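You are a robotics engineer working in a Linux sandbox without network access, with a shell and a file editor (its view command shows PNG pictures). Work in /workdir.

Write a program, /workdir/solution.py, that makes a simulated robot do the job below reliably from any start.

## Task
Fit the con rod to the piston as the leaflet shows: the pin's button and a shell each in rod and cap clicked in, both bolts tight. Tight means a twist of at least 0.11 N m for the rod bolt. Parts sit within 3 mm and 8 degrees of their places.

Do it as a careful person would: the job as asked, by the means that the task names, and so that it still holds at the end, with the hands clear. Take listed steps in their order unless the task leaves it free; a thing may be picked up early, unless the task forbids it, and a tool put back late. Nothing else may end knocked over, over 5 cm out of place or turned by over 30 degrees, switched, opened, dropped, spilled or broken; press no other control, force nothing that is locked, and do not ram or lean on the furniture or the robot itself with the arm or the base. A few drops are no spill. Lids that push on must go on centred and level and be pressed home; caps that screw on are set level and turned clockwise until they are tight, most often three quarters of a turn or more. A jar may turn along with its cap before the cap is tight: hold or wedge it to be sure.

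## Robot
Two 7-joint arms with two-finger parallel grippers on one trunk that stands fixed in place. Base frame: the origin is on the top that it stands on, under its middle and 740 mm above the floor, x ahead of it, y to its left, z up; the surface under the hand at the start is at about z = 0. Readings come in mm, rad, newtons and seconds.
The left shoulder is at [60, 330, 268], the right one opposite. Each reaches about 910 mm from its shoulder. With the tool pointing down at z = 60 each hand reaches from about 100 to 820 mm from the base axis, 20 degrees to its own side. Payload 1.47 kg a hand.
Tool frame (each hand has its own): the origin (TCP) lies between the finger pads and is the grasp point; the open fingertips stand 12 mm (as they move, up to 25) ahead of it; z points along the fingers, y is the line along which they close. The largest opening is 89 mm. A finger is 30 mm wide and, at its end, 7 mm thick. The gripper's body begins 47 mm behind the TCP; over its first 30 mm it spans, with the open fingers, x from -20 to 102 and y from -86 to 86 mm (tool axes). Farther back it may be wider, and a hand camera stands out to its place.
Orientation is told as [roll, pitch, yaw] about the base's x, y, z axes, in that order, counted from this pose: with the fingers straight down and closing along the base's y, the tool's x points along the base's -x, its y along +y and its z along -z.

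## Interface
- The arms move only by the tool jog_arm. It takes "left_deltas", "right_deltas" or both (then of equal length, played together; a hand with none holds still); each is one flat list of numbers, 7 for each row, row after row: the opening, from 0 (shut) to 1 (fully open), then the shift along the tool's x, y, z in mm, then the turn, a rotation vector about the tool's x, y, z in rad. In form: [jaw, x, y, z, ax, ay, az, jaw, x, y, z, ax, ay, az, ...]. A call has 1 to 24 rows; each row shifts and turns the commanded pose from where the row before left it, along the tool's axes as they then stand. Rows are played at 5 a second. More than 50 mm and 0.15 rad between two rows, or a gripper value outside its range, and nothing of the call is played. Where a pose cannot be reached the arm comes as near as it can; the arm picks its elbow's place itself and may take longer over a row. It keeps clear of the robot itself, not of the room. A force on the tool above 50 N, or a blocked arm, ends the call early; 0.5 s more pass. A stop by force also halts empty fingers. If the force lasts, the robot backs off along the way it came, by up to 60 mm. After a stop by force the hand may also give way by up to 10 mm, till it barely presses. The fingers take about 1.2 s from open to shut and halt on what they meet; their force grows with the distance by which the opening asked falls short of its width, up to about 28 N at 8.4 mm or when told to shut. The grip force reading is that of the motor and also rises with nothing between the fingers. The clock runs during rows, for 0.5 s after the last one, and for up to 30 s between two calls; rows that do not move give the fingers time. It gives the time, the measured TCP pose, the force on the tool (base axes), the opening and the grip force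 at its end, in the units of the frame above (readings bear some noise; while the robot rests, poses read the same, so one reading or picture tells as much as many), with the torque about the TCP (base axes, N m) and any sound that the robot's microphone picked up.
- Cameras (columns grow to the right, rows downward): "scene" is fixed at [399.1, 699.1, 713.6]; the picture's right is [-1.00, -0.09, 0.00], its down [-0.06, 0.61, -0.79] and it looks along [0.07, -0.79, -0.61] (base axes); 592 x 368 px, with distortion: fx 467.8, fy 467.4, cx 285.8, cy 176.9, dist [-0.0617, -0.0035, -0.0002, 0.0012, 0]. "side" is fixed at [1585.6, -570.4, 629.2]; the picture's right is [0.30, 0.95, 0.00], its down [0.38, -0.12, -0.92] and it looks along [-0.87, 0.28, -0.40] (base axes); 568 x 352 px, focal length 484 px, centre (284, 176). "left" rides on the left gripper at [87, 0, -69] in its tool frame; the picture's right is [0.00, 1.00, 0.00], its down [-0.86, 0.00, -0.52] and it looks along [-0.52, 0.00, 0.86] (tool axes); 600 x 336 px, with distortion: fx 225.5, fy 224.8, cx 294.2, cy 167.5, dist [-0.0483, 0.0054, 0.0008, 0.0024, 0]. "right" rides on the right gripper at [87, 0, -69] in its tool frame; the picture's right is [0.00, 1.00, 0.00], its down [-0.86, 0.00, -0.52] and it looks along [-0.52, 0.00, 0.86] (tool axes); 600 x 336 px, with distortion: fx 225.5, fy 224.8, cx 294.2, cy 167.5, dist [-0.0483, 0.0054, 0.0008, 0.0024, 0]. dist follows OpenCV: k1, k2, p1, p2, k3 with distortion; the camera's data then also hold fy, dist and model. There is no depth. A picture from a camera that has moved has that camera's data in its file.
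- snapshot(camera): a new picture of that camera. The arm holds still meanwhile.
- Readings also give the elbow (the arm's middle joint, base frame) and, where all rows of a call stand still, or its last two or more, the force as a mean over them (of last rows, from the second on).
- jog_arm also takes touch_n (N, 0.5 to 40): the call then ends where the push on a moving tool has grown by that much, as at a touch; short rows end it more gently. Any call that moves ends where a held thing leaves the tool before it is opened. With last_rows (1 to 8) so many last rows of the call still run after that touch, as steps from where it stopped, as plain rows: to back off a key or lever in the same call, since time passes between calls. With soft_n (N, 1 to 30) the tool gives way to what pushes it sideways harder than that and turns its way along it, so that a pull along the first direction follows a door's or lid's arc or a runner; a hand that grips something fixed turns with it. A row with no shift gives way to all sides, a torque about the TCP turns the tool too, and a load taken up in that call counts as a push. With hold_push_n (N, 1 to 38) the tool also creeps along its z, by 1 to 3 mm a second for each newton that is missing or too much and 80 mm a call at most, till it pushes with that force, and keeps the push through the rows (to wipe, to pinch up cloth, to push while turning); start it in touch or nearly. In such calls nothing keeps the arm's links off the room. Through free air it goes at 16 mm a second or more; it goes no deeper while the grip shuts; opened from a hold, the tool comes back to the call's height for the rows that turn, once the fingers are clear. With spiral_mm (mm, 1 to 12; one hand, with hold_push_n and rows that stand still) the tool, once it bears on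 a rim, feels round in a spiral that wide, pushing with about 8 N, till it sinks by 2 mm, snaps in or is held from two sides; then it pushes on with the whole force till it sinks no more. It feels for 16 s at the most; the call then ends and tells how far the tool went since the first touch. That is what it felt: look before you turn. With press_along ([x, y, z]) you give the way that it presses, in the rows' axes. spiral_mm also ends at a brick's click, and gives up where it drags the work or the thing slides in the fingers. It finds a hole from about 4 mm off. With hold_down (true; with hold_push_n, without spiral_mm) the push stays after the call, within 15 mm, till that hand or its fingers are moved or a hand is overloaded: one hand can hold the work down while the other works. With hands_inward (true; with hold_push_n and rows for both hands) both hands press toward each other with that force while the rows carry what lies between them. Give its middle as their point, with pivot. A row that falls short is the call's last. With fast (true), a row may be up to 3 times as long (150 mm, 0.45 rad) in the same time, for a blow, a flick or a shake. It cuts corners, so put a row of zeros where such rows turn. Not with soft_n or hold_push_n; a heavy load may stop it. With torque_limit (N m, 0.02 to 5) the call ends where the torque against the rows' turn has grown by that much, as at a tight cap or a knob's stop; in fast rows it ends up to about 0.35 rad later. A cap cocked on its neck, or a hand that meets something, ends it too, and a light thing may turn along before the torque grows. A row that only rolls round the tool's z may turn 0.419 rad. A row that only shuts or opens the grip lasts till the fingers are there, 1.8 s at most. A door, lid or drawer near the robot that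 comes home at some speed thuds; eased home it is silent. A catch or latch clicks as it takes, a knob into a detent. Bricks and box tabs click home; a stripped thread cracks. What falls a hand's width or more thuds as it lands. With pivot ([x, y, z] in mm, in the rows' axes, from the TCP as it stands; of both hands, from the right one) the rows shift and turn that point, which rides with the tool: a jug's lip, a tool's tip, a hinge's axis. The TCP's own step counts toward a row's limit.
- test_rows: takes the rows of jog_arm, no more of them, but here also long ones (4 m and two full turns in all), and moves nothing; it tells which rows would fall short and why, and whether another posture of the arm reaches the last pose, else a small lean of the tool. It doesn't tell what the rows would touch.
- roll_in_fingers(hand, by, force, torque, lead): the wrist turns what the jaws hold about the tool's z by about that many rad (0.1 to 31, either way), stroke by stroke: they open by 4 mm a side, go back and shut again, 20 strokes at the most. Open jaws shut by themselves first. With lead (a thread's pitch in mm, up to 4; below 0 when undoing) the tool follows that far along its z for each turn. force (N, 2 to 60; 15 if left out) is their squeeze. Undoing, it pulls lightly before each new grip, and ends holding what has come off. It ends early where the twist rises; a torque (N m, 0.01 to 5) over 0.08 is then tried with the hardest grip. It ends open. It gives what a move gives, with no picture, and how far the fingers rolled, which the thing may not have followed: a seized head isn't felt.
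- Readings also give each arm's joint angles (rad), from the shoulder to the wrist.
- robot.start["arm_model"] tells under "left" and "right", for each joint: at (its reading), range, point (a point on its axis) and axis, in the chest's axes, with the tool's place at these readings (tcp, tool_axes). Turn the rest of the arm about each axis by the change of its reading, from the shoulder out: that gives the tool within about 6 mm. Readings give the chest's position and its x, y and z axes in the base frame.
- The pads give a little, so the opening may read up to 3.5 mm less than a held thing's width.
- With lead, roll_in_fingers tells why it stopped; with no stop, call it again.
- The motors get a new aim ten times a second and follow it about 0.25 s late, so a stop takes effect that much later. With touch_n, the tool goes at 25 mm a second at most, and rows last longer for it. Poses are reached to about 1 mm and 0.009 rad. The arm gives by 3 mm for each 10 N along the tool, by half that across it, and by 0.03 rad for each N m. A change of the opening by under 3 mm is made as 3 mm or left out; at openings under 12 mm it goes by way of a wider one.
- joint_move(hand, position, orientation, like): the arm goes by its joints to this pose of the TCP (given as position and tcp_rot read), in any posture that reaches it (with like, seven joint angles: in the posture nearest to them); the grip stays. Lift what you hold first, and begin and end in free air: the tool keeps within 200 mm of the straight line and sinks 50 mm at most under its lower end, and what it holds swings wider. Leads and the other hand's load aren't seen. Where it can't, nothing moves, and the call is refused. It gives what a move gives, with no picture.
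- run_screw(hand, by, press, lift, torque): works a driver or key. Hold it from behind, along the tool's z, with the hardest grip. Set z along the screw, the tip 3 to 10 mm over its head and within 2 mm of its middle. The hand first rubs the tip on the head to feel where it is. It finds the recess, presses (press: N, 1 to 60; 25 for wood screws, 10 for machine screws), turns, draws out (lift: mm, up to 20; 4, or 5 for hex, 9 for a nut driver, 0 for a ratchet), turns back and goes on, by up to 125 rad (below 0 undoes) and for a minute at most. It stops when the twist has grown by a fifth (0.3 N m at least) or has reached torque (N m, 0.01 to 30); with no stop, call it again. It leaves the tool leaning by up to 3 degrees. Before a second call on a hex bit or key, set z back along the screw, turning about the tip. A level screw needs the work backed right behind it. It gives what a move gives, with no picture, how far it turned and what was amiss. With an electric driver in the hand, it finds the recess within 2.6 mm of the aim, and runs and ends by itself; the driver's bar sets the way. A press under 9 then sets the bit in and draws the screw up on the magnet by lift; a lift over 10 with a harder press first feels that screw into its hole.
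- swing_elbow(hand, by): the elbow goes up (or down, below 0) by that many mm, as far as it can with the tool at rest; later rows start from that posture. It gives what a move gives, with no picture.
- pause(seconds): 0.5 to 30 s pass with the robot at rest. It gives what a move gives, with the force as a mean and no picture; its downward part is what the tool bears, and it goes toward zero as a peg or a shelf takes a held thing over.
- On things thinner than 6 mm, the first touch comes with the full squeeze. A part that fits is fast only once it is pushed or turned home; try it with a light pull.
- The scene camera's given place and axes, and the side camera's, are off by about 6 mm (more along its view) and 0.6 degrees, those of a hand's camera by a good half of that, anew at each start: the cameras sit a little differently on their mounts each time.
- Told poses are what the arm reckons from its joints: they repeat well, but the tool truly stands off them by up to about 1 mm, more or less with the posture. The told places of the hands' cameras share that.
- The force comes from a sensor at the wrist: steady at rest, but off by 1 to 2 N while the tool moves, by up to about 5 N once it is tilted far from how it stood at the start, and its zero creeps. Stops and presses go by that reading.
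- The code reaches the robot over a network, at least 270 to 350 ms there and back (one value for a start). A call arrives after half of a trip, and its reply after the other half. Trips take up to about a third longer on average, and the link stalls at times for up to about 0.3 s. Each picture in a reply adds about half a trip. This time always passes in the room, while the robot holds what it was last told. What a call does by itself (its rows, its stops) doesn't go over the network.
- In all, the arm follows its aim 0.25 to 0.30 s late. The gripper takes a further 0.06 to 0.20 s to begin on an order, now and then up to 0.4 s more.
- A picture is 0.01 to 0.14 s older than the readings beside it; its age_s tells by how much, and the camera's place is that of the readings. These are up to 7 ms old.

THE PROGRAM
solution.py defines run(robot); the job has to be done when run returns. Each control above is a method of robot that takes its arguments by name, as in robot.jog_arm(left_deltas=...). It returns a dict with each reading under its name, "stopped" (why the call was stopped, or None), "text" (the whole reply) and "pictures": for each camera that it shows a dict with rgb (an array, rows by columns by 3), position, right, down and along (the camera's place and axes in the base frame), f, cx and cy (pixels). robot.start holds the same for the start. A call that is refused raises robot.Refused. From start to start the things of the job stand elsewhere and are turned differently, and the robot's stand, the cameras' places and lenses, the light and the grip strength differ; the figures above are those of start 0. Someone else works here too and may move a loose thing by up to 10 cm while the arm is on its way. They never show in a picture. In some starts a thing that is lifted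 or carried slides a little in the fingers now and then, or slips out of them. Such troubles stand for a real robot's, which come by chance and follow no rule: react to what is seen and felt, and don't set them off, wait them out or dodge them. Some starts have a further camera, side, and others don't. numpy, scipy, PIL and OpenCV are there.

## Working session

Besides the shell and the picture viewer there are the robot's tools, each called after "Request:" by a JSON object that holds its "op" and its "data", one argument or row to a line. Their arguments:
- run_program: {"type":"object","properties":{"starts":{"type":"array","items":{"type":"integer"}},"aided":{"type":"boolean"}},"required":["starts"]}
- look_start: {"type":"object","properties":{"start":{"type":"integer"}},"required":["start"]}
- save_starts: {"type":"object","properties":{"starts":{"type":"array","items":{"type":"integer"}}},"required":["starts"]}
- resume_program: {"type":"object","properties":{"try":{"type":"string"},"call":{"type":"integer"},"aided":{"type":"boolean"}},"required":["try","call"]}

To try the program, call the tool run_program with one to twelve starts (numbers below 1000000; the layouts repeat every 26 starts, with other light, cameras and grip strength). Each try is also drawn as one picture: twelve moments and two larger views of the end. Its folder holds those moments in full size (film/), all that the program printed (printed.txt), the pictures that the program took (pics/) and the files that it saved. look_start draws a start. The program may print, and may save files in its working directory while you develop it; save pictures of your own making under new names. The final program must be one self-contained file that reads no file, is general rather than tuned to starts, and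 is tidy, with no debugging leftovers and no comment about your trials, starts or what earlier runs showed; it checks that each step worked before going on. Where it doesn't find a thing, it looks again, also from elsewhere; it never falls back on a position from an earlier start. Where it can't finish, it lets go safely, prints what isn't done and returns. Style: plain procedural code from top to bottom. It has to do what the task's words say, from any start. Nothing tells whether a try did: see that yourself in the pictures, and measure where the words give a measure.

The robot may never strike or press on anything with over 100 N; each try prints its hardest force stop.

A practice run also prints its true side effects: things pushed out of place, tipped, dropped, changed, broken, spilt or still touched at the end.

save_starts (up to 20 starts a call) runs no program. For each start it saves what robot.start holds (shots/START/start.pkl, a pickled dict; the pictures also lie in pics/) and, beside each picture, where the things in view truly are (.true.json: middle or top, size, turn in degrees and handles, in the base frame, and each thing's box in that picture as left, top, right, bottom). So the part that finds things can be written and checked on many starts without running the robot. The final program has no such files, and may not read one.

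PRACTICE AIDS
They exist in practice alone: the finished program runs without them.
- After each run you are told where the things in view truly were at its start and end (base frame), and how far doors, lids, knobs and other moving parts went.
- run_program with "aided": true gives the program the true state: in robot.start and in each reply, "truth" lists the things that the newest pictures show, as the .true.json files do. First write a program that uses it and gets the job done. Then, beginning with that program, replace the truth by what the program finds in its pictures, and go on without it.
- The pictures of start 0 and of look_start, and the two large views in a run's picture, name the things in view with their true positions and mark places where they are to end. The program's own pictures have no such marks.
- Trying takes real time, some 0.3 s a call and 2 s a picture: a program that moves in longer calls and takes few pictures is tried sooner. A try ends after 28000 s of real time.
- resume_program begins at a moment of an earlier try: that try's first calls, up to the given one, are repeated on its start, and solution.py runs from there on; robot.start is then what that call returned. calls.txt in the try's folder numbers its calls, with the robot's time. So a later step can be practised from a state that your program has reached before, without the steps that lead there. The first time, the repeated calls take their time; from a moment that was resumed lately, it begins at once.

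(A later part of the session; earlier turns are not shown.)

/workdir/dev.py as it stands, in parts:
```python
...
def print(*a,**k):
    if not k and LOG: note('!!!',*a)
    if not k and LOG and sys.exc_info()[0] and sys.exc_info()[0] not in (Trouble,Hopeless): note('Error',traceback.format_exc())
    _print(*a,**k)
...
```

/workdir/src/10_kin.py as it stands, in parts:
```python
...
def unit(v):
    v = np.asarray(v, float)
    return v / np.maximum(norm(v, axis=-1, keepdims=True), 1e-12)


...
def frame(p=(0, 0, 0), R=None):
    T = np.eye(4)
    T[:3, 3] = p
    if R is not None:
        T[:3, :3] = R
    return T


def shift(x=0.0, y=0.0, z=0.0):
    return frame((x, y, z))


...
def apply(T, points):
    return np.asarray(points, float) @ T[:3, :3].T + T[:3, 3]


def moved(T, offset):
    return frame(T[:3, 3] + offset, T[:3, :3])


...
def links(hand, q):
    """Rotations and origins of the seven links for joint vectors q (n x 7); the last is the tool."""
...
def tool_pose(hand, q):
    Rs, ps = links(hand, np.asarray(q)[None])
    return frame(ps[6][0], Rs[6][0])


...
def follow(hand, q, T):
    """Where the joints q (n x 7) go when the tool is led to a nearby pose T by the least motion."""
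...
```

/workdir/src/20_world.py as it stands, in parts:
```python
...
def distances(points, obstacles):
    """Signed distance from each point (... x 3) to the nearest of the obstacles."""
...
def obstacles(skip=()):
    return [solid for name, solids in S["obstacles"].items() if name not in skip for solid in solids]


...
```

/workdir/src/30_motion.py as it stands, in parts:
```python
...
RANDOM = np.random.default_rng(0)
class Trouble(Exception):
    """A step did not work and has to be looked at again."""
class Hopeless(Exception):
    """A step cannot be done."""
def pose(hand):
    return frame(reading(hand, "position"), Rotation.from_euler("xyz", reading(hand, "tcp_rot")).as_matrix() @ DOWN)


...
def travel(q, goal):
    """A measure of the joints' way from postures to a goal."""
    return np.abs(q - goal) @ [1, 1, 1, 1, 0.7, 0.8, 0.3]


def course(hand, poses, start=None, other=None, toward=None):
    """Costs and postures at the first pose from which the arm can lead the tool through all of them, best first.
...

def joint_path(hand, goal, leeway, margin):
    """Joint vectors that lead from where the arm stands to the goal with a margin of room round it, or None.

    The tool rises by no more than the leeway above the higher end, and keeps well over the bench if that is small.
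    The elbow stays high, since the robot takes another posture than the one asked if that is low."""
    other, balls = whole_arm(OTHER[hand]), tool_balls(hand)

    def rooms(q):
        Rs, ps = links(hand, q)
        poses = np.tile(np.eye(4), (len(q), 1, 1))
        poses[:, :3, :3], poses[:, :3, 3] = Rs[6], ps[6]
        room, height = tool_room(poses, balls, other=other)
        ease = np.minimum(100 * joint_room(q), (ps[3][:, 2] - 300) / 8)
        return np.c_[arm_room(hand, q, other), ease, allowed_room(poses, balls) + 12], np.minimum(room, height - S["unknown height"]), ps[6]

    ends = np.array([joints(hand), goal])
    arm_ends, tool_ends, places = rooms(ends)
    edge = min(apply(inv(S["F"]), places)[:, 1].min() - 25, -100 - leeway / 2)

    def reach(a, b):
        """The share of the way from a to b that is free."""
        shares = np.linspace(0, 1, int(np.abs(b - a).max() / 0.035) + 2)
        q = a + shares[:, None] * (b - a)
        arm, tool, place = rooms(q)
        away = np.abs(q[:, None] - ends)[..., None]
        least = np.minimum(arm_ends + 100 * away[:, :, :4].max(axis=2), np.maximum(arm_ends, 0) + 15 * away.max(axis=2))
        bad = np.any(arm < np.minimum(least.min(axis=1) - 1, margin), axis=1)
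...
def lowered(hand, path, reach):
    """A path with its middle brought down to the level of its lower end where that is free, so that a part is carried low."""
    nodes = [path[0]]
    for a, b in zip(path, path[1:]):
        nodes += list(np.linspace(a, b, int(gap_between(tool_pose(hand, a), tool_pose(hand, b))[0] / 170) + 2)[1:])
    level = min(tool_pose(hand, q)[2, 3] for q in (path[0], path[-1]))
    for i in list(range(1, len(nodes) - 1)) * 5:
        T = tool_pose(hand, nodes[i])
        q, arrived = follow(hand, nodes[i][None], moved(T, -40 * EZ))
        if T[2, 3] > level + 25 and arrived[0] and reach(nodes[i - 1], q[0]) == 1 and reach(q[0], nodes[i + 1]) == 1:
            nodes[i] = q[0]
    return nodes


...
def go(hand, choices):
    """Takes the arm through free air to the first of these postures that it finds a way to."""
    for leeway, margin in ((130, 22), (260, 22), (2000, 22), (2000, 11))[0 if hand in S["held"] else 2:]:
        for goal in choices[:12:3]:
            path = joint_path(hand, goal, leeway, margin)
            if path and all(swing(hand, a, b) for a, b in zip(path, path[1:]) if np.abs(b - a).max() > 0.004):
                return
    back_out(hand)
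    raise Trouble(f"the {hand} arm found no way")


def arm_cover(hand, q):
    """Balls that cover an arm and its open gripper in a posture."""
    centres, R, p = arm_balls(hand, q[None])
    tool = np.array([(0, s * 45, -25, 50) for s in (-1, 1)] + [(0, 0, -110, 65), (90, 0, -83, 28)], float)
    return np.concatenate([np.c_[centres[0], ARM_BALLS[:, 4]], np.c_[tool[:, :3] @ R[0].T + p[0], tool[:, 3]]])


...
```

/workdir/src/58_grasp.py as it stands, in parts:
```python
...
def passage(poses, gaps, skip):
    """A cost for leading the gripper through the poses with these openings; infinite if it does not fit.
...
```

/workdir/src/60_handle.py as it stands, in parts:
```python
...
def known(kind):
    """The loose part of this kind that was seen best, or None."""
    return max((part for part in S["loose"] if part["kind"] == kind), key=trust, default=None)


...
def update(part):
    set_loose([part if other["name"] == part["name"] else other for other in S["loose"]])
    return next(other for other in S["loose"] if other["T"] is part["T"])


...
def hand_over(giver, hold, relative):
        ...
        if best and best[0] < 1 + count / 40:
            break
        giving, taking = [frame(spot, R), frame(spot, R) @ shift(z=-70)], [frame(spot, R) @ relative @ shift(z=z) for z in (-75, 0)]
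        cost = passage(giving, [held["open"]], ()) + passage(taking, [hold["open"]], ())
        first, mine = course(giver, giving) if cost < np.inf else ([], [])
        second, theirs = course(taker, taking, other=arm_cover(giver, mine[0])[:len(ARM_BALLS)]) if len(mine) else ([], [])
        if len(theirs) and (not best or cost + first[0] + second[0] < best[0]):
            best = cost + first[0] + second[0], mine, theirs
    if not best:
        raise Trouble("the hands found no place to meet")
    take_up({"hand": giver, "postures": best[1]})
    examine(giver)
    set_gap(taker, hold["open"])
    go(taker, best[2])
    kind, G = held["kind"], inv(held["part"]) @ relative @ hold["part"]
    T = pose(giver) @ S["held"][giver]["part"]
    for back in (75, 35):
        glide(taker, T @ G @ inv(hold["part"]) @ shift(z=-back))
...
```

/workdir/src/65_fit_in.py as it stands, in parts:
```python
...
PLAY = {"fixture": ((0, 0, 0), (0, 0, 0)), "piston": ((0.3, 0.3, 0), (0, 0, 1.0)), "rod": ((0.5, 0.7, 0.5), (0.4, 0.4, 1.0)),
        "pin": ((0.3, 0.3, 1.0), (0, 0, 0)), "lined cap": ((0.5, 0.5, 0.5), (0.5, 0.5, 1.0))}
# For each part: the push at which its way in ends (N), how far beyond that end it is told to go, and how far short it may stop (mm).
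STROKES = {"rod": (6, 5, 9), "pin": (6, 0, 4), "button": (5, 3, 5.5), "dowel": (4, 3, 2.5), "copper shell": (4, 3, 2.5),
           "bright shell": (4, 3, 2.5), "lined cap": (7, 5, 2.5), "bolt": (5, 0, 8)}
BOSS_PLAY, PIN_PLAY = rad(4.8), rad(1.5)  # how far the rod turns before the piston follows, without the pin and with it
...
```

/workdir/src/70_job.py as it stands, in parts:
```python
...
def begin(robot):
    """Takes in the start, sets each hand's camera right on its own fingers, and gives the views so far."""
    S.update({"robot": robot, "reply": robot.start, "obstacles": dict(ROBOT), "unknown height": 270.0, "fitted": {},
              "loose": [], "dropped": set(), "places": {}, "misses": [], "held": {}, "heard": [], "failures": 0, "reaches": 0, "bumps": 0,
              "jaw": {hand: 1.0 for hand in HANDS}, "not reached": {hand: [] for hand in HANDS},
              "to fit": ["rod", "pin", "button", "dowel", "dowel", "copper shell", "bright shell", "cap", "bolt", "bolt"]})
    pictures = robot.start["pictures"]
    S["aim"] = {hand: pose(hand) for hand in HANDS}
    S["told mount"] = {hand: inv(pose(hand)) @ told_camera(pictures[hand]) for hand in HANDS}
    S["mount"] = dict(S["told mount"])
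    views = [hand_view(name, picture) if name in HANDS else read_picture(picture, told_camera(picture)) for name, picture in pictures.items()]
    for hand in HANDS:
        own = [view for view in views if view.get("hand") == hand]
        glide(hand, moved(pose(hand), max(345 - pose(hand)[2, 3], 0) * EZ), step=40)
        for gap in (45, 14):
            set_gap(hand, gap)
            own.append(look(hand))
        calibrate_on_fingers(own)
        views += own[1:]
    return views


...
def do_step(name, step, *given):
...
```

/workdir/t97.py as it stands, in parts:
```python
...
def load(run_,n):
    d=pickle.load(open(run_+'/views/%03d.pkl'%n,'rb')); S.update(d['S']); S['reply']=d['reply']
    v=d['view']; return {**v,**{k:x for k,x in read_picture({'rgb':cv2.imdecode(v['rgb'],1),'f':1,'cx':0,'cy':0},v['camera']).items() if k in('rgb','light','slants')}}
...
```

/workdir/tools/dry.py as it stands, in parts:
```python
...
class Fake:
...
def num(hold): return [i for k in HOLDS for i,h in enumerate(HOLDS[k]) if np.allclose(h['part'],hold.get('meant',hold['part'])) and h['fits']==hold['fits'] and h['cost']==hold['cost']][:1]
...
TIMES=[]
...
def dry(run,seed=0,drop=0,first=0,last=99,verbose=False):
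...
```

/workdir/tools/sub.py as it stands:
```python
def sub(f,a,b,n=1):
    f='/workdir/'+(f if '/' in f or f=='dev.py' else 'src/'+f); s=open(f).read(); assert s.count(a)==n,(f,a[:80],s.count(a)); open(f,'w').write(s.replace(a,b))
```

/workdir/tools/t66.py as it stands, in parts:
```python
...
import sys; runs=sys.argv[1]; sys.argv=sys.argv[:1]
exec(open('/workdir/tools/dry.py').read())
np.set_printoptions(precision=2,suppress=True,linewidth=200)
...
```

```bash
cd /workdir; cat tools/rv.py | head -20; cat > tools/dry9.py <<'P'
# dry9.py STEP RUNS: one step of logged runs with the kinematic stand-in; prints how exposed the carried part is
import sys
ARGS=sys.argv[1:]; sys.argv=sys.argv[:1]
exec(open('/workdir/tools/dry.py').read())
TRACK=[]
_reply=Fake.reply
def reply(s,*a,**k):
    for h,held in list(S.get('held',{}).items())[:1]:
        TRACK.append((h,apply(inv(S['F'])@tool_pose(h,s.q[h])@held['part'],MIDDLE[held['kind']])))
    return _reply(s,*a,**k)
Fake.reply=reply
from scipy.stats import norm as gauss
def lost(p):
    far=np.maximum(p[:,2]-40,10)*0.8
    return np.mean([gauss.sf(((p[:,1]+260)/c-far)/(0.57*far)) for c in np.cos(rad(np.arange(7.5,90,15)))],axis=0)/2
tot=[]
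def out(*a):
    if os.environ.get('V'): print(' ',*a,flush=True)
for run in sorted(r for pat in ARGS[1].split(',') for r in glob.glob('runs/'+pat)):
  for i in map(int,ARGS[0].split(',')):
    if not os.path.exists(f'{run}/step{i}.pkl'): continue
    RNG=np.random.default_rng(0); V=False; t=time.time(); TIMES.clear(); WORLD.clear()
    d=pickle.load(open(f'{run}/step{i}.pkl','rb')); S.clear(); S.update(d['S']); S['robot']=Fake(d['reply']); S['reply']=S['robot'].reply(); TRACK.clear()
    S.update(failures=0,bumps=0,misses=[],reaches=0); S['not reached']={h:[] for h in HANDS}; S['aim']={h:pose(h) for h in HANDS}
    kind={0:'rod',5:'dowel',6:'dowel',7:'copper shell',8:'bright shell',9:'lined cap',10:'bolt',11:'bolt'}[i]
    if not known(kind): continue
    try: do_step(*STEPS[i]); ok='ok'
    except (Trouble,Hopeless) as e: ok='FAILED '+str(e)
    p=np.array([q for h,q in TRACK]); far=np.r_[0,norm(np.diff(p,axis=0),axis=1)]; w=np.maximum(far,25*(far>0))/50
    sw=[k for k in range(1,len(p)) if TRACK[k][0]!=TRACK[k-1][0]]
    tot.append((w.sum(),w@lost(p),w@p[:,2]/200,time.time()-t))
    print(run[5:8],run[14:],i,ok,'F',S['F'][:2,3].round().astype(int),'from',p[0].round().astype(int)[:2],'meet',[p[k].round().astype(int).tolist() for k in sw],'n %.0f lost %.2f high %.0f %.0fs'%tot[-1],'fails',sum(not o for _,o in TIMES),flush=True)
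    if os.environ.get('PATH_'): print(p.round().astype(int).tolist())
print('MEAN',np.mean(tot,axis=0).round(2))
P
(OMP_NUM_THREADS=1 timeout 560 python3 tools/dry9.py 9 '071_*' > /tmp/a.txt 2>&1 &  OMP_NUM_THREADS=1 timeout 560 python3 tools/dry9.py 9 '060_*,080_*' > /tmp/b.txt 2>&1; wait); cat /tmp/a.txt /tmp/b.txt
```

```text
import pickle,json,sys,os,glob,time
exec(open('/workdir/tools/lib.py').read().replace('[1-5]*','[1-7]*'))
def rdir(run): return f"/workdir/runs/{run}" if os.path.isdir(f"/workdir/runs/{run}") else sorted(glob.glob(f"/workdir/runs/{run}*"))[0]
def rv(run,n,state=True):
    d=pickle.load(open(f'{rdir(run)}/views/{n:03d}.pkl','rb')); m=d['view']; rgb=cv2.imdecode(m['rgb'],1)
    if state: S.clear(); S.update(d['S']); S['reply']=d['reply']; S.setdefault('misses',[])
    v=read_picture(dict(rgb=rgb,f=m['focal'][0],fy=m['focal'][1],cx=m['centre'][0],cy=m['centre'][1],dist=m['dist']),m['camera'])
    return {**m,**v,'truth':d['truth']}
def old(run,name,gap):
    r=rdir(run); d=pickle.load(open(r+'/end.pkl','rb')); S.update(d['S']); S['reply']=d['reply']
    p=json.load(open(f'{r}/pics/{name}.json')); p['rgb']=cv2.imread(f'{r}/pics/{name}.png')[:,:,::-1]; h=name.split('_')[1]
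    tool=told_camera(p)@inv(S['told mount'][h]); v=read_picture(p,tool@S['mount'][h])
    v.update(hand=h,tool=tool,gap=gap,gripper=placed(tool,finger_prisms(gap)+knuckle_prisms(gap)),arms=np.zeros((0,4))); return v
071 324 9 ok F [ 453 -254] from [-342  -62] meet [[318, -90, 181]] n 27 lost 3.29 high 28 3s fails 0
071 325 9 ok F [ 381 -183] from [-112  120] meet [[243, -66, 152]] n 34 lost 2.39 high 36 3s fails 0
071 326 9 ok F [ 453 -255] from [-327  -95] meet [[312, -91, 178]] n 25 lost 1.77 high 22 2s fails 0
071 327 9 ok F [160   0] from [110 105] meet [[-24, 177, 194]] n 15 lost 0.23 high 16 1s fails 0
071 328 9 ok F [ 381 -184] from [-161   49] meet [[225, -66, 295]] n 44 lost 3.55 high 56 9s fails 1
071 329 9 ok F [ 452 -255] from [-155   31] meet [[314, -92, 167]] n 33 lost 0.40 high 28 3s fails 0
071 330 9 ok F [ 453 -255] from [-271   -4] meet [[306, -92, 176]] n 35 lost 3.90 high 38 3s fails 0
071 331 9 ok F [210 -50] from [-46 142] meet [[-20, 241, 167]] n 13 lost 0.15 high 14 1s fails 0
071 332 9 ok F [ 453 -255] from [ -76 -144] meet [[337, -79, 183]] n 20 lost 0.55 high 16 2s fails 0
071 333 9 ok F [209 250] from [-120  115] meet [[245, 63, 208]] n 30 lost 0.22 high 33 3s fails 0
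071 334 9 ok F [ 311 -114] from [-222    9] meet [[-94, -111, 154]] n 21 lost 0.74 high 19 4s fails 0
071 335 9 ok F [210 350] from [-336 -103] meet [[376, 35, 151], [333, 27, 157]] n 48 lost 0.19 high 47 2s fails 0
MEAN [28.9   1.45 29.49  3.09]
060 312 9 ok F [ 382 -184] from [-383 -146] meet [[207, -90, 276]] n 41 lost 4.80 high 53 4s fails 0
060 317 9 ok F [ 382 -184] from [-71 122] meet [[204, -91, 251]] n 32 lost 3.85 high 42 2s fails 0
060 318 9 ok F [ 453 -254] from [-284  207] meet [[318, -78, 199]] n 34 lost 2.09 high 40 2s fails 0
060 319 9 ok F [ 453 -254] from [-178   40] meet [[311, -91, 181]] n 26 lost 2.26 high 25 2s fails 0
080 395 9 ok F [ 382 -184] from [-73 122] meet [[205, -88, 279]] n 38 lost 4.00 high 49 7s fails 0
080 396 9 ok F [ 453 -255] from [-289  207] meet [[334, -78, 189]] n 30 lost 2.92 high 31 1s fails 0
080 397 9 ok F [ 452 -254] from [-179   39] meet [[313, -91, 181]] n 30 lost 1.74 high 29 2s fails 0
MEAN [32.91  3.1  38.52  2.93]
```

```bash
cd /workdir; cat > t99.py <<'P'
import sys
ARGS=sys.argv[1:]; sys.argv=sys.argv[:1]
exec(open('/workdir/tools/dry.py').read())
class Done(Exception): pass
def hand_over(giver,hold,relative):
    taker, held = OTHER[giver], S["held"][giver]
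    print('giver',giver,num(held),num(hold),'relative z',relative[:3,2].round(2))
    inward = {hand: unit((0.25, -np.sign(SHOULDER[hand][1]), -0.5)) for hand in HANDS}
    att = Rotation.random(1500, RANDOM).as_matrix()
    for z in (130,180):
      print('z',z)
      for v in (200,130,60,-10):
        row=[]
        for u in range(-210,351,80):
            spot=apply(S['F'],(u,v,z)); best=None
            inward={h:unit(unit((spot-SHOULDER[h])*[1,1,0])-0.5*EZ) for h in HANDS}
            A=att[np.argsort(-att[:, :, 2] @ inward[giver] - att @ relative[:3, 2] @ inward[taker])[:120]]
            for R in A:
                giving, taking = [frame(spot, R), frame(spot, R) @ shift(z=-70)], [frame(spot, R) @ relative @ shift(z=z) for z in (-75, 0)]
                cost = passage(giving, [held["open"]], ()) + passage(taking, [hold["open"]], ())
                first, mine = course(giver, giving) if cost < np.inf else ([], [])
                second, theirs = course(taker, taking, other=arm_cover(giver, mine[0])[:len(ARM_BALLS)]) if len(mine) else ([], [])
                if len(theirs) and (not best or cost + first[0] + second[0] < best): best=cost+first[0]+second[0]
            row.append('%4.1f'%best if best else '   -')
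        print('v %4d'%v,' '.join(row),flush=True)
    raise Hopeless('done')
for run in ARGS:
    RNG=np.random.default_rng(0); V=False
    d=pickle.load(open(f'runs/{run}/step9.pkl','rb')); S.clear(); S.update(d['S']); S['robot']=Fake(d['reply']); S['reply']=S['robot'].reply()
    S.update(failures=0,bumps=0,misses=[],reaches=0); S['not reached']={h:[] for h in HANDS}; S['aim']={h:pose(h) for h in HANDS}
    print(run,S['F'][:2,3].round(),'u from -210 to 350')
    try: do_step(*STEPS[9])
    except Hopeless: pass
P
(OMP_NUM_THREADS=1 timeout 560 python3 t99.py 080_start395 > /tmp/a.txt 2>&1 &  OMP_NUM_THREADS=1 timeout 560 python3 t99.py 080_start397 > /tmp/b.txt 2>&1; wait); cat /tmp/a.txt /tmp/b.txt
```

```text
080_start395 [ 382. -184.] u from -210 to 350
giver right [6] [0] relative z [-0.  0. -1.]
z 130
v  200    -    -    -    -    -    -    -    -
v  130    -    -    -    -    -    -    -    -
v   60    -    -    -    -  3.8 10.0    -    -
v  -10  4.7  3.0    -    -    -  2.6  7.4    -
z 180
v  200    -    -    -    -    -    -    -    -
v  130    -    -    -    -    -    -    -    -
v   60    -    -    -  2.5  2.5  6.2  6.6  4.8
v  -10  2.6  1.9    -    -  3.8  2.5  7.3    -
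080_start397 [ 452. -254.] u from -210 to 350
giver right [6] [2] relative z [-0.26 -0.   -0.97]
z 130
v  200    -    -    -    -  4.6    -    -    -
v  130    -    -    -  3.7  4.5  1.8  4.0    -
v   60    -    -    -  1.1  1.0  1.2  1.9    -
v  -10  4.6  2.6    -    -  3.7  1.0  1.7  2.0
z 180
v  200    -    -    -    -  3.3    -    -    -
v  130    -    -    -  1.8  2.1  1.8  2.1  6.5
v   60  6.6  3.0  2.8  1.3  1.0  1.2  1.4  2.5
v  -10  3.4  2.2    -    -  1.7  1.0  1.1  2.1
```

```bash
cd /workdir; python3 - <<'P'
exec(open('tools/sub.py').read())
sub('30_motion.py','''def joint_path(hand, goal, leeway, margin):
    """Joint vectors that lead from where the arm stands to the goal with a margin of room round it, or None.

    The tool rises by no more than the leeway above the higher end, and keeps well over the bench if that is small.
''','''def exposure(places):
    """A measure of the harm that a slip would do on a way through these places: from high up a part may bounce off the bench's front edge."""
    middle = (places[1:] + places[:-1]) / 2
    inside, height = np.maximum(apply(inv(S["F"]), middle)[:, 1] - BENCH_LOW[1], 0), np.maximum(middle[:, 2], 40)
    return norm(np.diff(places, axis=0), axis=1) @ (height / 5000 + 0.4 * np.exp(-(inside / (0.65 * height)) ** 2)) / 50


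def path_exposure(hand, path):
    q = np.concatenate([np.linspace(a, b, 8) for a, b in zip(path, path[1:])])
    return exposure(links(hand, q)[1][6]) + 0.03 * travel(q[1:], q[:-1]).sum()


def joint_path(hand, goal, leeway, margin, brink):
    """Joint vectors that lead from where the arm stands to the goal with a margin of room round it, or None.

    The tool rises by no more than the leeway above the higher end, and comes no nearer to the bench's front edge than brink or the ends.
''')
sub('30_motion.py','''    edge = min(apply(inv(S["F"]), places)[:, 1].min() - 25, -100 - leeway / 2)
''','''    edge = min(apply(inv(S["F"]), places)[:, 1].min() - 25, BENCH_LOW[1] + brink)
''')
sub('30_motion.py','''    """A path with its middle brought down to the level of its lower end where that is free, so that a part is carried low."""
''','''    """A path with its middle brought down toward the level of its lower end and away from the bench's front edge, where that is free."""
''')
sub('30_motion.py','''        T = tool_pose(hand, nodes[i])
        q, arrived = follow(hand, nodes[i][None], moved(T, -40 * EZ))
        if T[2, 3] > level + 25 and arrived[0] and reach(nodes[i - 1], q[0]) == 1 and reach(q[0], nodes[i + 1]) == 1:
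            nodes[i] = q[0]
''','''        for way in (-EZ, S["F"][:3, 1]):
            T = moved(tool_pose(hand, nodes[i]), 40 * way)
            q, arrived = follow(hand, nodes[i][None], T)
            better = path_exposure(hand, [nodes[i - 1], q[0], nodes[i + 1]]) < path_exposure(hand, nodes[i - 1:i + 2])
            if T[2, 3] > level - 15 and arrived[0] and better and reach(nodes[i - 1], q[0]) == 1 and reach(q[0], nodes[i + 1]) == 1:
                nodes[i] = q[0]
''')
sub('30_motion.py','''    """Takes the arm through free air to the first of these postures that it finds a way to."""
''','''    """Takes the arm through free air to the first of these postures that it finds a way to; a part goes the least exposed of a few ways."""
''')
sub('30_motion.py','''            path = joint_path(hand, goal, leeway, margin)
''','''            path = joint_path(hand, goal, leeway, margin, 150 - leeway / 2)
            for brink in (190, 190, 250, 250) if path and hand in S["held"] else ():
                if path_exposure(hand, path) > 0.6:
                    path = min(path, joint_path(hand, goal, leeway, margin, brink) or path, key=lambda way: path_exposure(hand, way))
''')
a=open('src/60_handle.py').read()
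i=a.index('    inward = {hand: unit((0.25'); j=a.index('    if not best:\n        raise Trouble("the hands found no place')
print(a[i:j])
b='''    attitudes, ends = Rotation.random(1500, RANDOM).as_matrix(), (pose(giver)[:3, 3], S["F"][:3, 3] + 260 * EZ)
    spots = [np.array((x, y, z)) for x in range(200, 481, 70) for y in range(-210, 211, 70) for z in (135, 180, 260, 380)]
    spots = [spot for spot in spots if distances(spot, obstacles()) > 60]
    risks = [1.5 * sum(exposure(np.linspace(spot, end, 8)) for end in ends) + abs(spot[1]) / 300 for spot in spots]
    best = None
    for count, number in enumerate(np.argsort(risks)):
        spot, risk = spots[number], risks[number]
        if best and best[0] < risk + 1 + count / 8:
            break
        inward = {hand: unit(unit((spot - SHOULDER[hand]) * [1, 1, 0]) - 0.5 * EZ) for hand in HANDS}
        for R in attitudes[np.argsort(-attitudes[:, :, 2] @ inward[giver] - attitudes @ relative[:3, 2] @ inward[taker])[:40]]:
            giving, taking = [frame(spot, R), frame(spot, R) @ shift(z=-70)], [frame(spot, R) @ relative @ shift(z=z) for z in (-75, 0)]
            cost = risk + passage(giving, [held["open"]], ()) + passage(taking, [hold["open"]], ())
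            first, mine = course(giver, giving) if cost < (best[0] if best else np.inf) else ([], [])
            second, theirs = course(taker, taking, other=arm_cover(giver, mine[0])[:len(ARM_BALLS)]) if len(mine) else ([], [])
            if len(theirs) and (not best or cost + first[0] + second[0] < best[0]):
                best = cost + first[0] + second[0], mine, theirs
'''
open('src/60_handle.py','w').write(a[:i]+b+a[j:])
P
(OMP_NUM_THREADS=1 timeout 570 python3 tools/dry9.py 9 '071_*' > /tmp/a.txt 2>&1 &  OMP_NUM_THREADS=1 timeout 570 python3 tools/dry9.py 9 '060_*,080_*' > /tmp/b.txt 2>&1; wait); cat /tmp/a.txt /tmp/b.txt
```

```text
    inward = {hand: unit((0.25, -np.sign(SHOULDER[hand][1]), -0.5)) for hand in HANDS}
    attitudes = Rotation.random(1500, RANDOM).as_matrix()
    attitudes = attitudes[np.argsort(-attitudes[:, :, 2] @ inward[giver] - attitudes @ relative[:3, 2] @ inward[taker])[:40]]
    spots = sorted(((x, y, z) for x in (270, 360, 480) for y in (-130, 0, 130) for z in (170, 260, 380)),
                   key=lambda spot: spot[2] + abs(spot[1]) + 3 * max(200 - norm(spot[:2] - S["F"][:2, 3]), 0) + 3 * near_edge(spot))
    best = None
    for count, (R, spot) in enumerate((R, spot) for spot in spots for R in attitudes):
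        if best and best[0] < 1 + count / 40:
            break
        giving, taking = [frame(spot, R), frame(spot, R) @ shift(z=-70)], [frame(spot, R) @ relative @ shift(z=z) for z in (-75, 0)]
        cost = passage(giving, [held["open"]], ()) + passage(taking, [hold["open"]], ())
        first, mine = course(giver, giving) if cost < np.inf else ([], [])
        second, theirs = course(taker, taking, other=arm_cover(giver, mine[0])[:len(ARM_BALLS)]) if len(mine) else ([], [])
        if len(theirs) and (not best or cost + first[0] + second[0] < best[0]):
            best = cost + first[0] + second[0], mine, theirs

071 324 9 ok F [ 453 -254] from [-342  -62] meet [[225, -83, 155]] n 39 lost 0.14 high 30 27s fails 2
071 325 9 ok F [ 381 -183] from [-112  120] meet [[75, -27, 288]] n 16 lost 0.44 high 20 8s fails 0
071 326 9 ok F [ 453 -255] from [-327  -95] meet [[328, -81, 156]] n 33 lost 1.16 high 30 20s fails 0
071 327 9 ok F [160   0] from [110 105] meet [[-28, 140, 176]] n 22 lost 0.11 high 23 5s fails 0
071 328 9 ok F [ 381 -184] from [-161   49] meet [[204, -92, 189]] n 30 lost 1.27 high 31 20s fails 0
071 329 9 ok F [ 452 -255] from [-155   31] meet [[251, -55, 135]] n 24 lost 0.13 high 19 14s fails 1
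071 330 9 ok F [ 453 -255] from [-271   -4] meet [[236, -73, 158]] n 32 lost 0.85 high 33 26s fails 3
071 331 9 ok F [210 -50] from [-46 142] meet [[-26, 147, 164]] n 14 lost 0.14 high 15 2s fails 0
071 332 9 ok F [ 453 -255] from [ -76 -144] meet [[317, -88, 152]] n 24 lost 0.13 high 19 4s fails 0
071 333 9 ok F [209 250] from [-120  115] meet [[238, 143, 169]] n 18 lost 0.19 high 16 4s fails 0
071 334 9 ok F [ 311 -114] from [-222    9] meet [[55, -39, 242]] n 26 lost 1.41 high 32 16s fails 1
071 335 9 ok F [210 350] from [-336 -103] meet [[358, 177, 102], [343, 94, 122]] n 46 lost 0.10 high 35 5s fails 0
MEAN [26.88  0.51 25.22 12.6 ]
060 312 9 ok F [ 382 -184] from [-383 -146] meet [[210, -92, 187]] n 36 lost 1.40 high 40 12s fails 0
060 317 9 ok F [ 382 -184] from [-71 122] meet [[80, -25, 287]] n 31 lost 1.81 high 40 14s fails 0
060 318 9 ok F [ 453 -254] from [-284  207] meet [[248, -63, 143]] n 32 lost 0.12 high 23 26s fails 2
060 319 9 ok F [ 453 -254] from [-178   40] meet [[249, -56, 148]] n 26 lost 0.14 high 22 3s fails 0
080 395 9 ok F [ 382 -184] from [-73 122] meet [[91, -4, 233]] n 24 lost 0.22 high 25 9s fails 0
080 396 9 ok F [ 453 -255] from [-289  207] meet [[231, -75, 161]] n 31 lost 0.14 high 26 21s fails 1
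080 397 9 ok F [ 452 -254] from [-179   39] meet [[237, -60, 164]] n 26 lost 0.12 high 20 5s fails 0
MEAN [29.54  0.57 27.93 13.03]
```

```bash
cd /workdir; cat tools/lib.py | head -5; sed -i "s#exec(open('/workdir/tools/lib.py').read().replace('\[1-5\]\*','\[1-7\]\*'))#exec(open('/workdir/tools/lib.py').read().replace('[1-5]*','[1-7]*').replace('src/',os.environ.get('SRC','src')+'/'))#" tools/rv.py; head -2 tools/rv.py; (SRC=src_bak_078 OMP_NUM_THREADS=1 timeout 570 python3 tools/dry9.py 0,5,7,10 '071_*' > /tmp/a.txt 2>&1 &  OMP_NUM_THREADS=1 timeout 570 python3 tools/dry9.py 0,5,7,10 '071_*' > /tmp/b.txt 2>&1; wait); paste <(cut -d' ' -f2-4 /tmp/a.txt) <(sed 's/.*\] n /n /' /tmp/a.txt) <(sed 's/.*\] n /n /' /tmp/b.txt)
```

```text
import pickle,json,sys,os,glob,time
for f in sorted(glob.glob('/workdir/src/[1-5]*.py')): exec(compile(open(f).read(),f,'exec'))
np.set_printoptions(precision=2,suppress=True,linewidth=170)
def camT(p): return frame(p['position'],Rotation.from_matrix(np.stack([p['right'],p['down'],p['along']],1)).as_matrix())
def ld(pat):
import pickle,json,sys,os,glob,time
exec(open('/workdir/tools/lib.py').read().replace('[1-5]*','[1-7]*').replace('src/',os.environ.get('SRC','src')+'/'))
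324 0 ok	n 12 lost 0.00 high 10 1s fails 0	n 13 lost 0.00 high 9 1s fails 0
324 5 ok	n 8 lost 0.20 high 8 2s fails 0	n 8 lost 0.20 high 8 2s fails 0
324 7 ok	n 11 lost 0.12 high 10 1s fails 0	n 11 lost 0.09 high 10 1s fails 0
324 10 ok	n 11 lost 0.55 high 11 3s fails 0	n 11 lost 0.55 high 11 4s fails 0
325 0 ok	n 11 lost 0.13 high 8 1s fails 0	n 13 lost 0.21 high 10 3s fails 0
325 5 ok	n 21 lost 0.27 high 17 4s fails 0	n 23 lost 0.14 high 19 13s fails 0
325 7 ok	n 11 lost 0.41 high 11 1s fails 0	n 13 lost 0.25 high 11 2s fails 0
325 10 ok	n 13 lost 0.38 high 16 3s fails 0	n 12 lost 0.19 high 13 6s fails 0
326 0 ok	n 13 lost 0.12 high 13 1s fails 0	n 15 lost 0.00 high 10 1s fails 0
326 5 ok	n 11 lost 0.12 high 10 3s fails 0	n 10 lost 0.09 high 10 3s fails 0
326 7 ok	n 12 lost 0.17 high 11 1s fails 0	n 12 lost 0.10 high 11 1s fails 0
326 10 ok	n 13 lost 0.69 high 13 3s fails 0	n 12 lost 0.50 high 12 4s fails 0
327 0 ok	n 32 lost 0.84 high 31 7s fails 0	n 30 lost 0.16 high 25 24s fails 1
327 5 ok	n 8 lost 0.11 high 9 4s fails 0	n 9 lost 0.07 high 8 4s fails 0
327 7 ok	n 8 lost 0.11 high 8 1s fails 0	n 8 lost 0.09 high 8 1s fails 0
327 10 ok	n 10 lost 0.39 high 13 2s fails 0	n 8 lost 0.18 high 9 2s fails 0
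328 0 ok	n 12 lost 0.92 high 11 2s fails 0	n 13 lost 0.29 high 10 4s fails 0
328 5 ok	n 9 lost 0.15 high 8 2s fails 0	n 9 lost 0.15 high 8 3s fails 0
328 7 ok	n 11 lost 0.22 high 10 1s fails 0	n 13 lost 0.12 high 13 2s fails 0
328 10 ok	n 15 lost 0.22 high 17 3s fails 0	n 10 lost 0.19 high 10 4s fails 0
rod in the	the rod in the piston: 'edges'; trying again	the rod in the piston: 'edges'; trying again
rod in the	the rod in the piston: 'edges'; trying again	the rod in the piston: 'edges'; trying again
rod in the	the rod in the piston: 'edges'; trying again	the rod in the piston: 'edges'; trying again
rod in the	the rod in the piston: 'edges'; trying again	the rod in the piston: 'edges'; trying again
rod in the	the rod in the piston: the rod lay where no hand could take it; trying again	the rod in the piston: the rod lay where no hand could take it; trying again
rod in the	the rod in the piston: 'edges'; trying again	the rod in the piston: 'edges'; trying again
rod in the	the rod in the piston: 'edges'; trying again	the rod in the piston: 'edges'; trying again
rod in the	the rod in the piston: 'edges'; trying again	the rod in the piston: 'edges'; trying again
rod in the	the rod in the piston: 'edges'; trying again	the rod in the piston: 'edges'; trying again
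rod in the	the rod in the piston: the rod lay where no hand could take it; trying again	the rod in the piston: the rod lay where no hand could take it; trying again
rod in the	the rod in the piston: 'edges'; trying again	the rod in the piston: 'edges'; trying again
rod in the	the rod in the piston: 'edges'; trying again	the rod in the piston: 'edges'; trying again
rod in the	the rod in the piston: 'edges'; trying again	the rod in the piston: 'edges'; trying again
rod in the	the rod in the piston: 'edges'; trying again	the rod in the piston: 'edges'; trying again
rod in the	the rod in the piston: the rod lay where no hand could take it; trying again	the rod in the piston: the rod lay where no hand could take it; trying again
rod in the	the rod in the piston: 'edges'; trying again	the rod in the piston: 'edges'; trying again
rod in the	the rod in the piston: 'edges'; trying again	the rod in the piston: 'edges'; trying again
rod in the	the rod in the piston: 'edges'; trying again	the rod in the piston: 'edges'; trying again
rod in the	the rod in the piston: 'edges'; trying again	the rod in the piston: 'edges'; trying again
rod in the	the rod in the piston: the rod lay where no hand could take it; trying again	the rod in the piston: the rod lay where no hand could take it; trying again
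329 0 FAILED	n 10 lost 0.52 high 6 21s fails 0	n 7 lost 0.04 high 3 21s fails 0
329 5 ok	n 13 lost 0.23 high 10 2s fails 0	n 13 lost 0.13 high 11 4s fails 0
329 7 ok	n 11 lost 0.19 high 11 1s fails 0	n 11 lost 0.10 high 11 1s fails 0
329 10 ok	n 12 lost 0.76 high 15 3s fails 0	n 12 lost 0.76 high 15 4s fails 0
330 0 ok	n 41 lost 0.48 high 45 25s fails 4	n 30 lost 0.16 high 23 48s fails 5
330 5 ok	n 13 lost 0.08 high 13 3s fails 0	n 12 lost 0.06 high 10 3s fails 0
shell in the	the shell in the rod: 'edges'; trying again	the shell in the rod: 'edges'; trying again
shell in the	the shell in the rod: 'edges'; trying again	the shell in the rod: 'edges'; trying again
shell in the	the shell in the rod: 'edges'; trying again	the shell in the rod: 'edges'; trying again
shell in the	the shell in the rod: 'edges'; trying again	the shell in the rod: 'edges'; trying again
shell in the	the shell in the rod: the copper shell lay where no hand could take it; trying again	the shell in the rod: the copper shell lay where no hand could take it; trying again
shell in the	the shell in the rod: 'edges'; trying again	the shell in the rod: 'edges'; trying again
shell in the	the shell in the rod: 'edges'; trying again	the shell in the rod: 'edges'; trying again
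shell in the	the shell in the rod: 'edges'; trying again	the shell in the rod: 'edges'; trying again
shell in the	the shell in the rod: 'edges'; trying again	the shell in the rod: 'edges'; trying again
shell in the	the shell in the rod: the copper shell lay where no hand could take it; trying again	the shell in the rod: the copper shell lay where no hand could take it; trying again
shell in the	the shell in the rod: 'edges'; trying again	the shell in the rod: 'edges'; trying again
shell in the	the shell in the rod: 'edges'; trying again	the shell in the rod: 'edges'; trying again
shell in the	the shell in the rod: 'edges'; trying again	the shell in the rod: 'edges'; trying again
shell in the	the shell in the rod: 'edges'; trying again	the shell in the rod: 'edges'; trying again
shell in the	the shell in the rod: the copper shell lay where no hand could take it; trying again	the shell in the rod: the copper shell lay where no hand could take it; trying again
shell in the	the shell in the rod: 'edges'; trying again	the shell in the rod: 'edges'; trying again
shell in the	the shell in the rod: 'edges'; trying again	the shell in the rod: 'edges'; trying again
shell in the	the shell in the rod: 'edges'; trying again	the shell in the rod: 'edges'; trying again
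shell in the	the shell in the rod: 'edges'; trying again	the shell in the rod: 'edges'; trying again
shell in the	the shell in the rod: the copper shell lay where no hand could take it; trying again	the shell in the rod: the copper shell lay where no hand could take it; trying again
330 7 FAILED	n 22 lost 0.04 high 11 17s fails 0	n 16 lost 0.01 high 8 18s fails 0
330 10 ok	n 13 lost 0.70 high 16 3s fails 0	n 14 lost 0.63 high 16 3s fails 0
331 0 ok	n 11 lost 0.00 high 9 2s fails 0	n 12 lost 0.00 high 9 2s fails 0
331 5 ok	n 23 lost 0.23 high 26 3s fails 0	n 23 lost 0.23 high 26 3s fails 0
331 7 ok	n 7 lost 0.16 high 7 1s fails 0	n 9 lost 0.26 high 10 2s fails 0
331 10 ok	n 11 lost 0.26 high 12 2s fails 0	n 11 lost 0.18 high 11 2s fails 0
332 0 ok	n 25 lost 0.02 high 24 5s fails 0	n 20 lost 0.00 high 16 9s fails 0
332 5 ok	n 8 lost 0.23 high 8 2s fails 0	n 8 lost 0.23 high 8 2s fails 0
332 7 ok	n 12 lost 0.26 high 10 1s fails 0	n 12 lost 0.09 high 11 2s fails 0
332 10 ok	n 9 lost 0.22 high 10 3s fails 0	n 9 lost 0.22 high 10 2s fails 0
333 0 ok	n 13 lost 0.00 high 10 1s fails 0	n 13 lost 0.00 high 10 1s fails 0
333 5 ok	n 7 lost 0.11 high 8 4s fails 0	n 7 lost 0.06 high 7 4s fails 0
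333 7 ok	n 9 lost 0.12 high 9 2s fails 0	n 9 lost 0.10 high 10 1s fails 0
333 10 ok	n 10 lost 0.34 high 12 4s fails 0	n 9 lost 0.20 high 11 4s fails 0
334 0 ok	n 13 lost 0.24 high 11 1s fails 0	n 10 lost 0.17 high 8 4s fails 0
334 5 ok	n 9 lost 0.26 high 9 4s fails 0	n 10 lost 0.22 high 9 5s fails 0
334 7 ok	n 12 lost 0.52 high 10 1s fails 0	n 12 lost 0.38 high 10 2s fails 0
334 10 ok	n 11 lost 0.42 high 12 4s fails 0	n 12 lost 0.20 high 13 5s fails 0
335 0 ok	n 9 lost 0.00 high 7 1s fails 0	n 9 lost 0.00 high 7 1s fails 0
first dowel: 'edges';	the first dowel: 'edges'; trying again	the first dowel: 'edges'; trying again
first dowel: 'edges';	the first dowel: 'edges'; trying again	the first dowel: 'edges'; trying again
first dowel: 'edges';	the first dowel: 'edges'; trying again	the first dowel: 'edges'; trying again
first dowel: 'edges';	the first dowel: 'edges'; trying again	the first dowel: 'edges'; trying again
first dowel: the	the first dowel: the dowel lay where no hand could take it; trying again	the first dowel: the dowel lay where no hand could take it; trying again
335 5 ok	n 43 lost 0.15 high 30 38s fails 0	n 35 lost 0.06 high 19 37s fails 0
335 7 ok	n 18 lost 0.09 high 20 1s fails 0	n 16 lost 0.09 high 19 1s fails 0
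335 10 ok	n 11 lost 0.19 high 12 3s fails 0	n 11 lost 0.19 high 12 3s fails 0
[13.79  0.27	MEAN [13.79  0.27 13.05  4.22]	MEAN [13.02  0.17 11.59  5.79]
```

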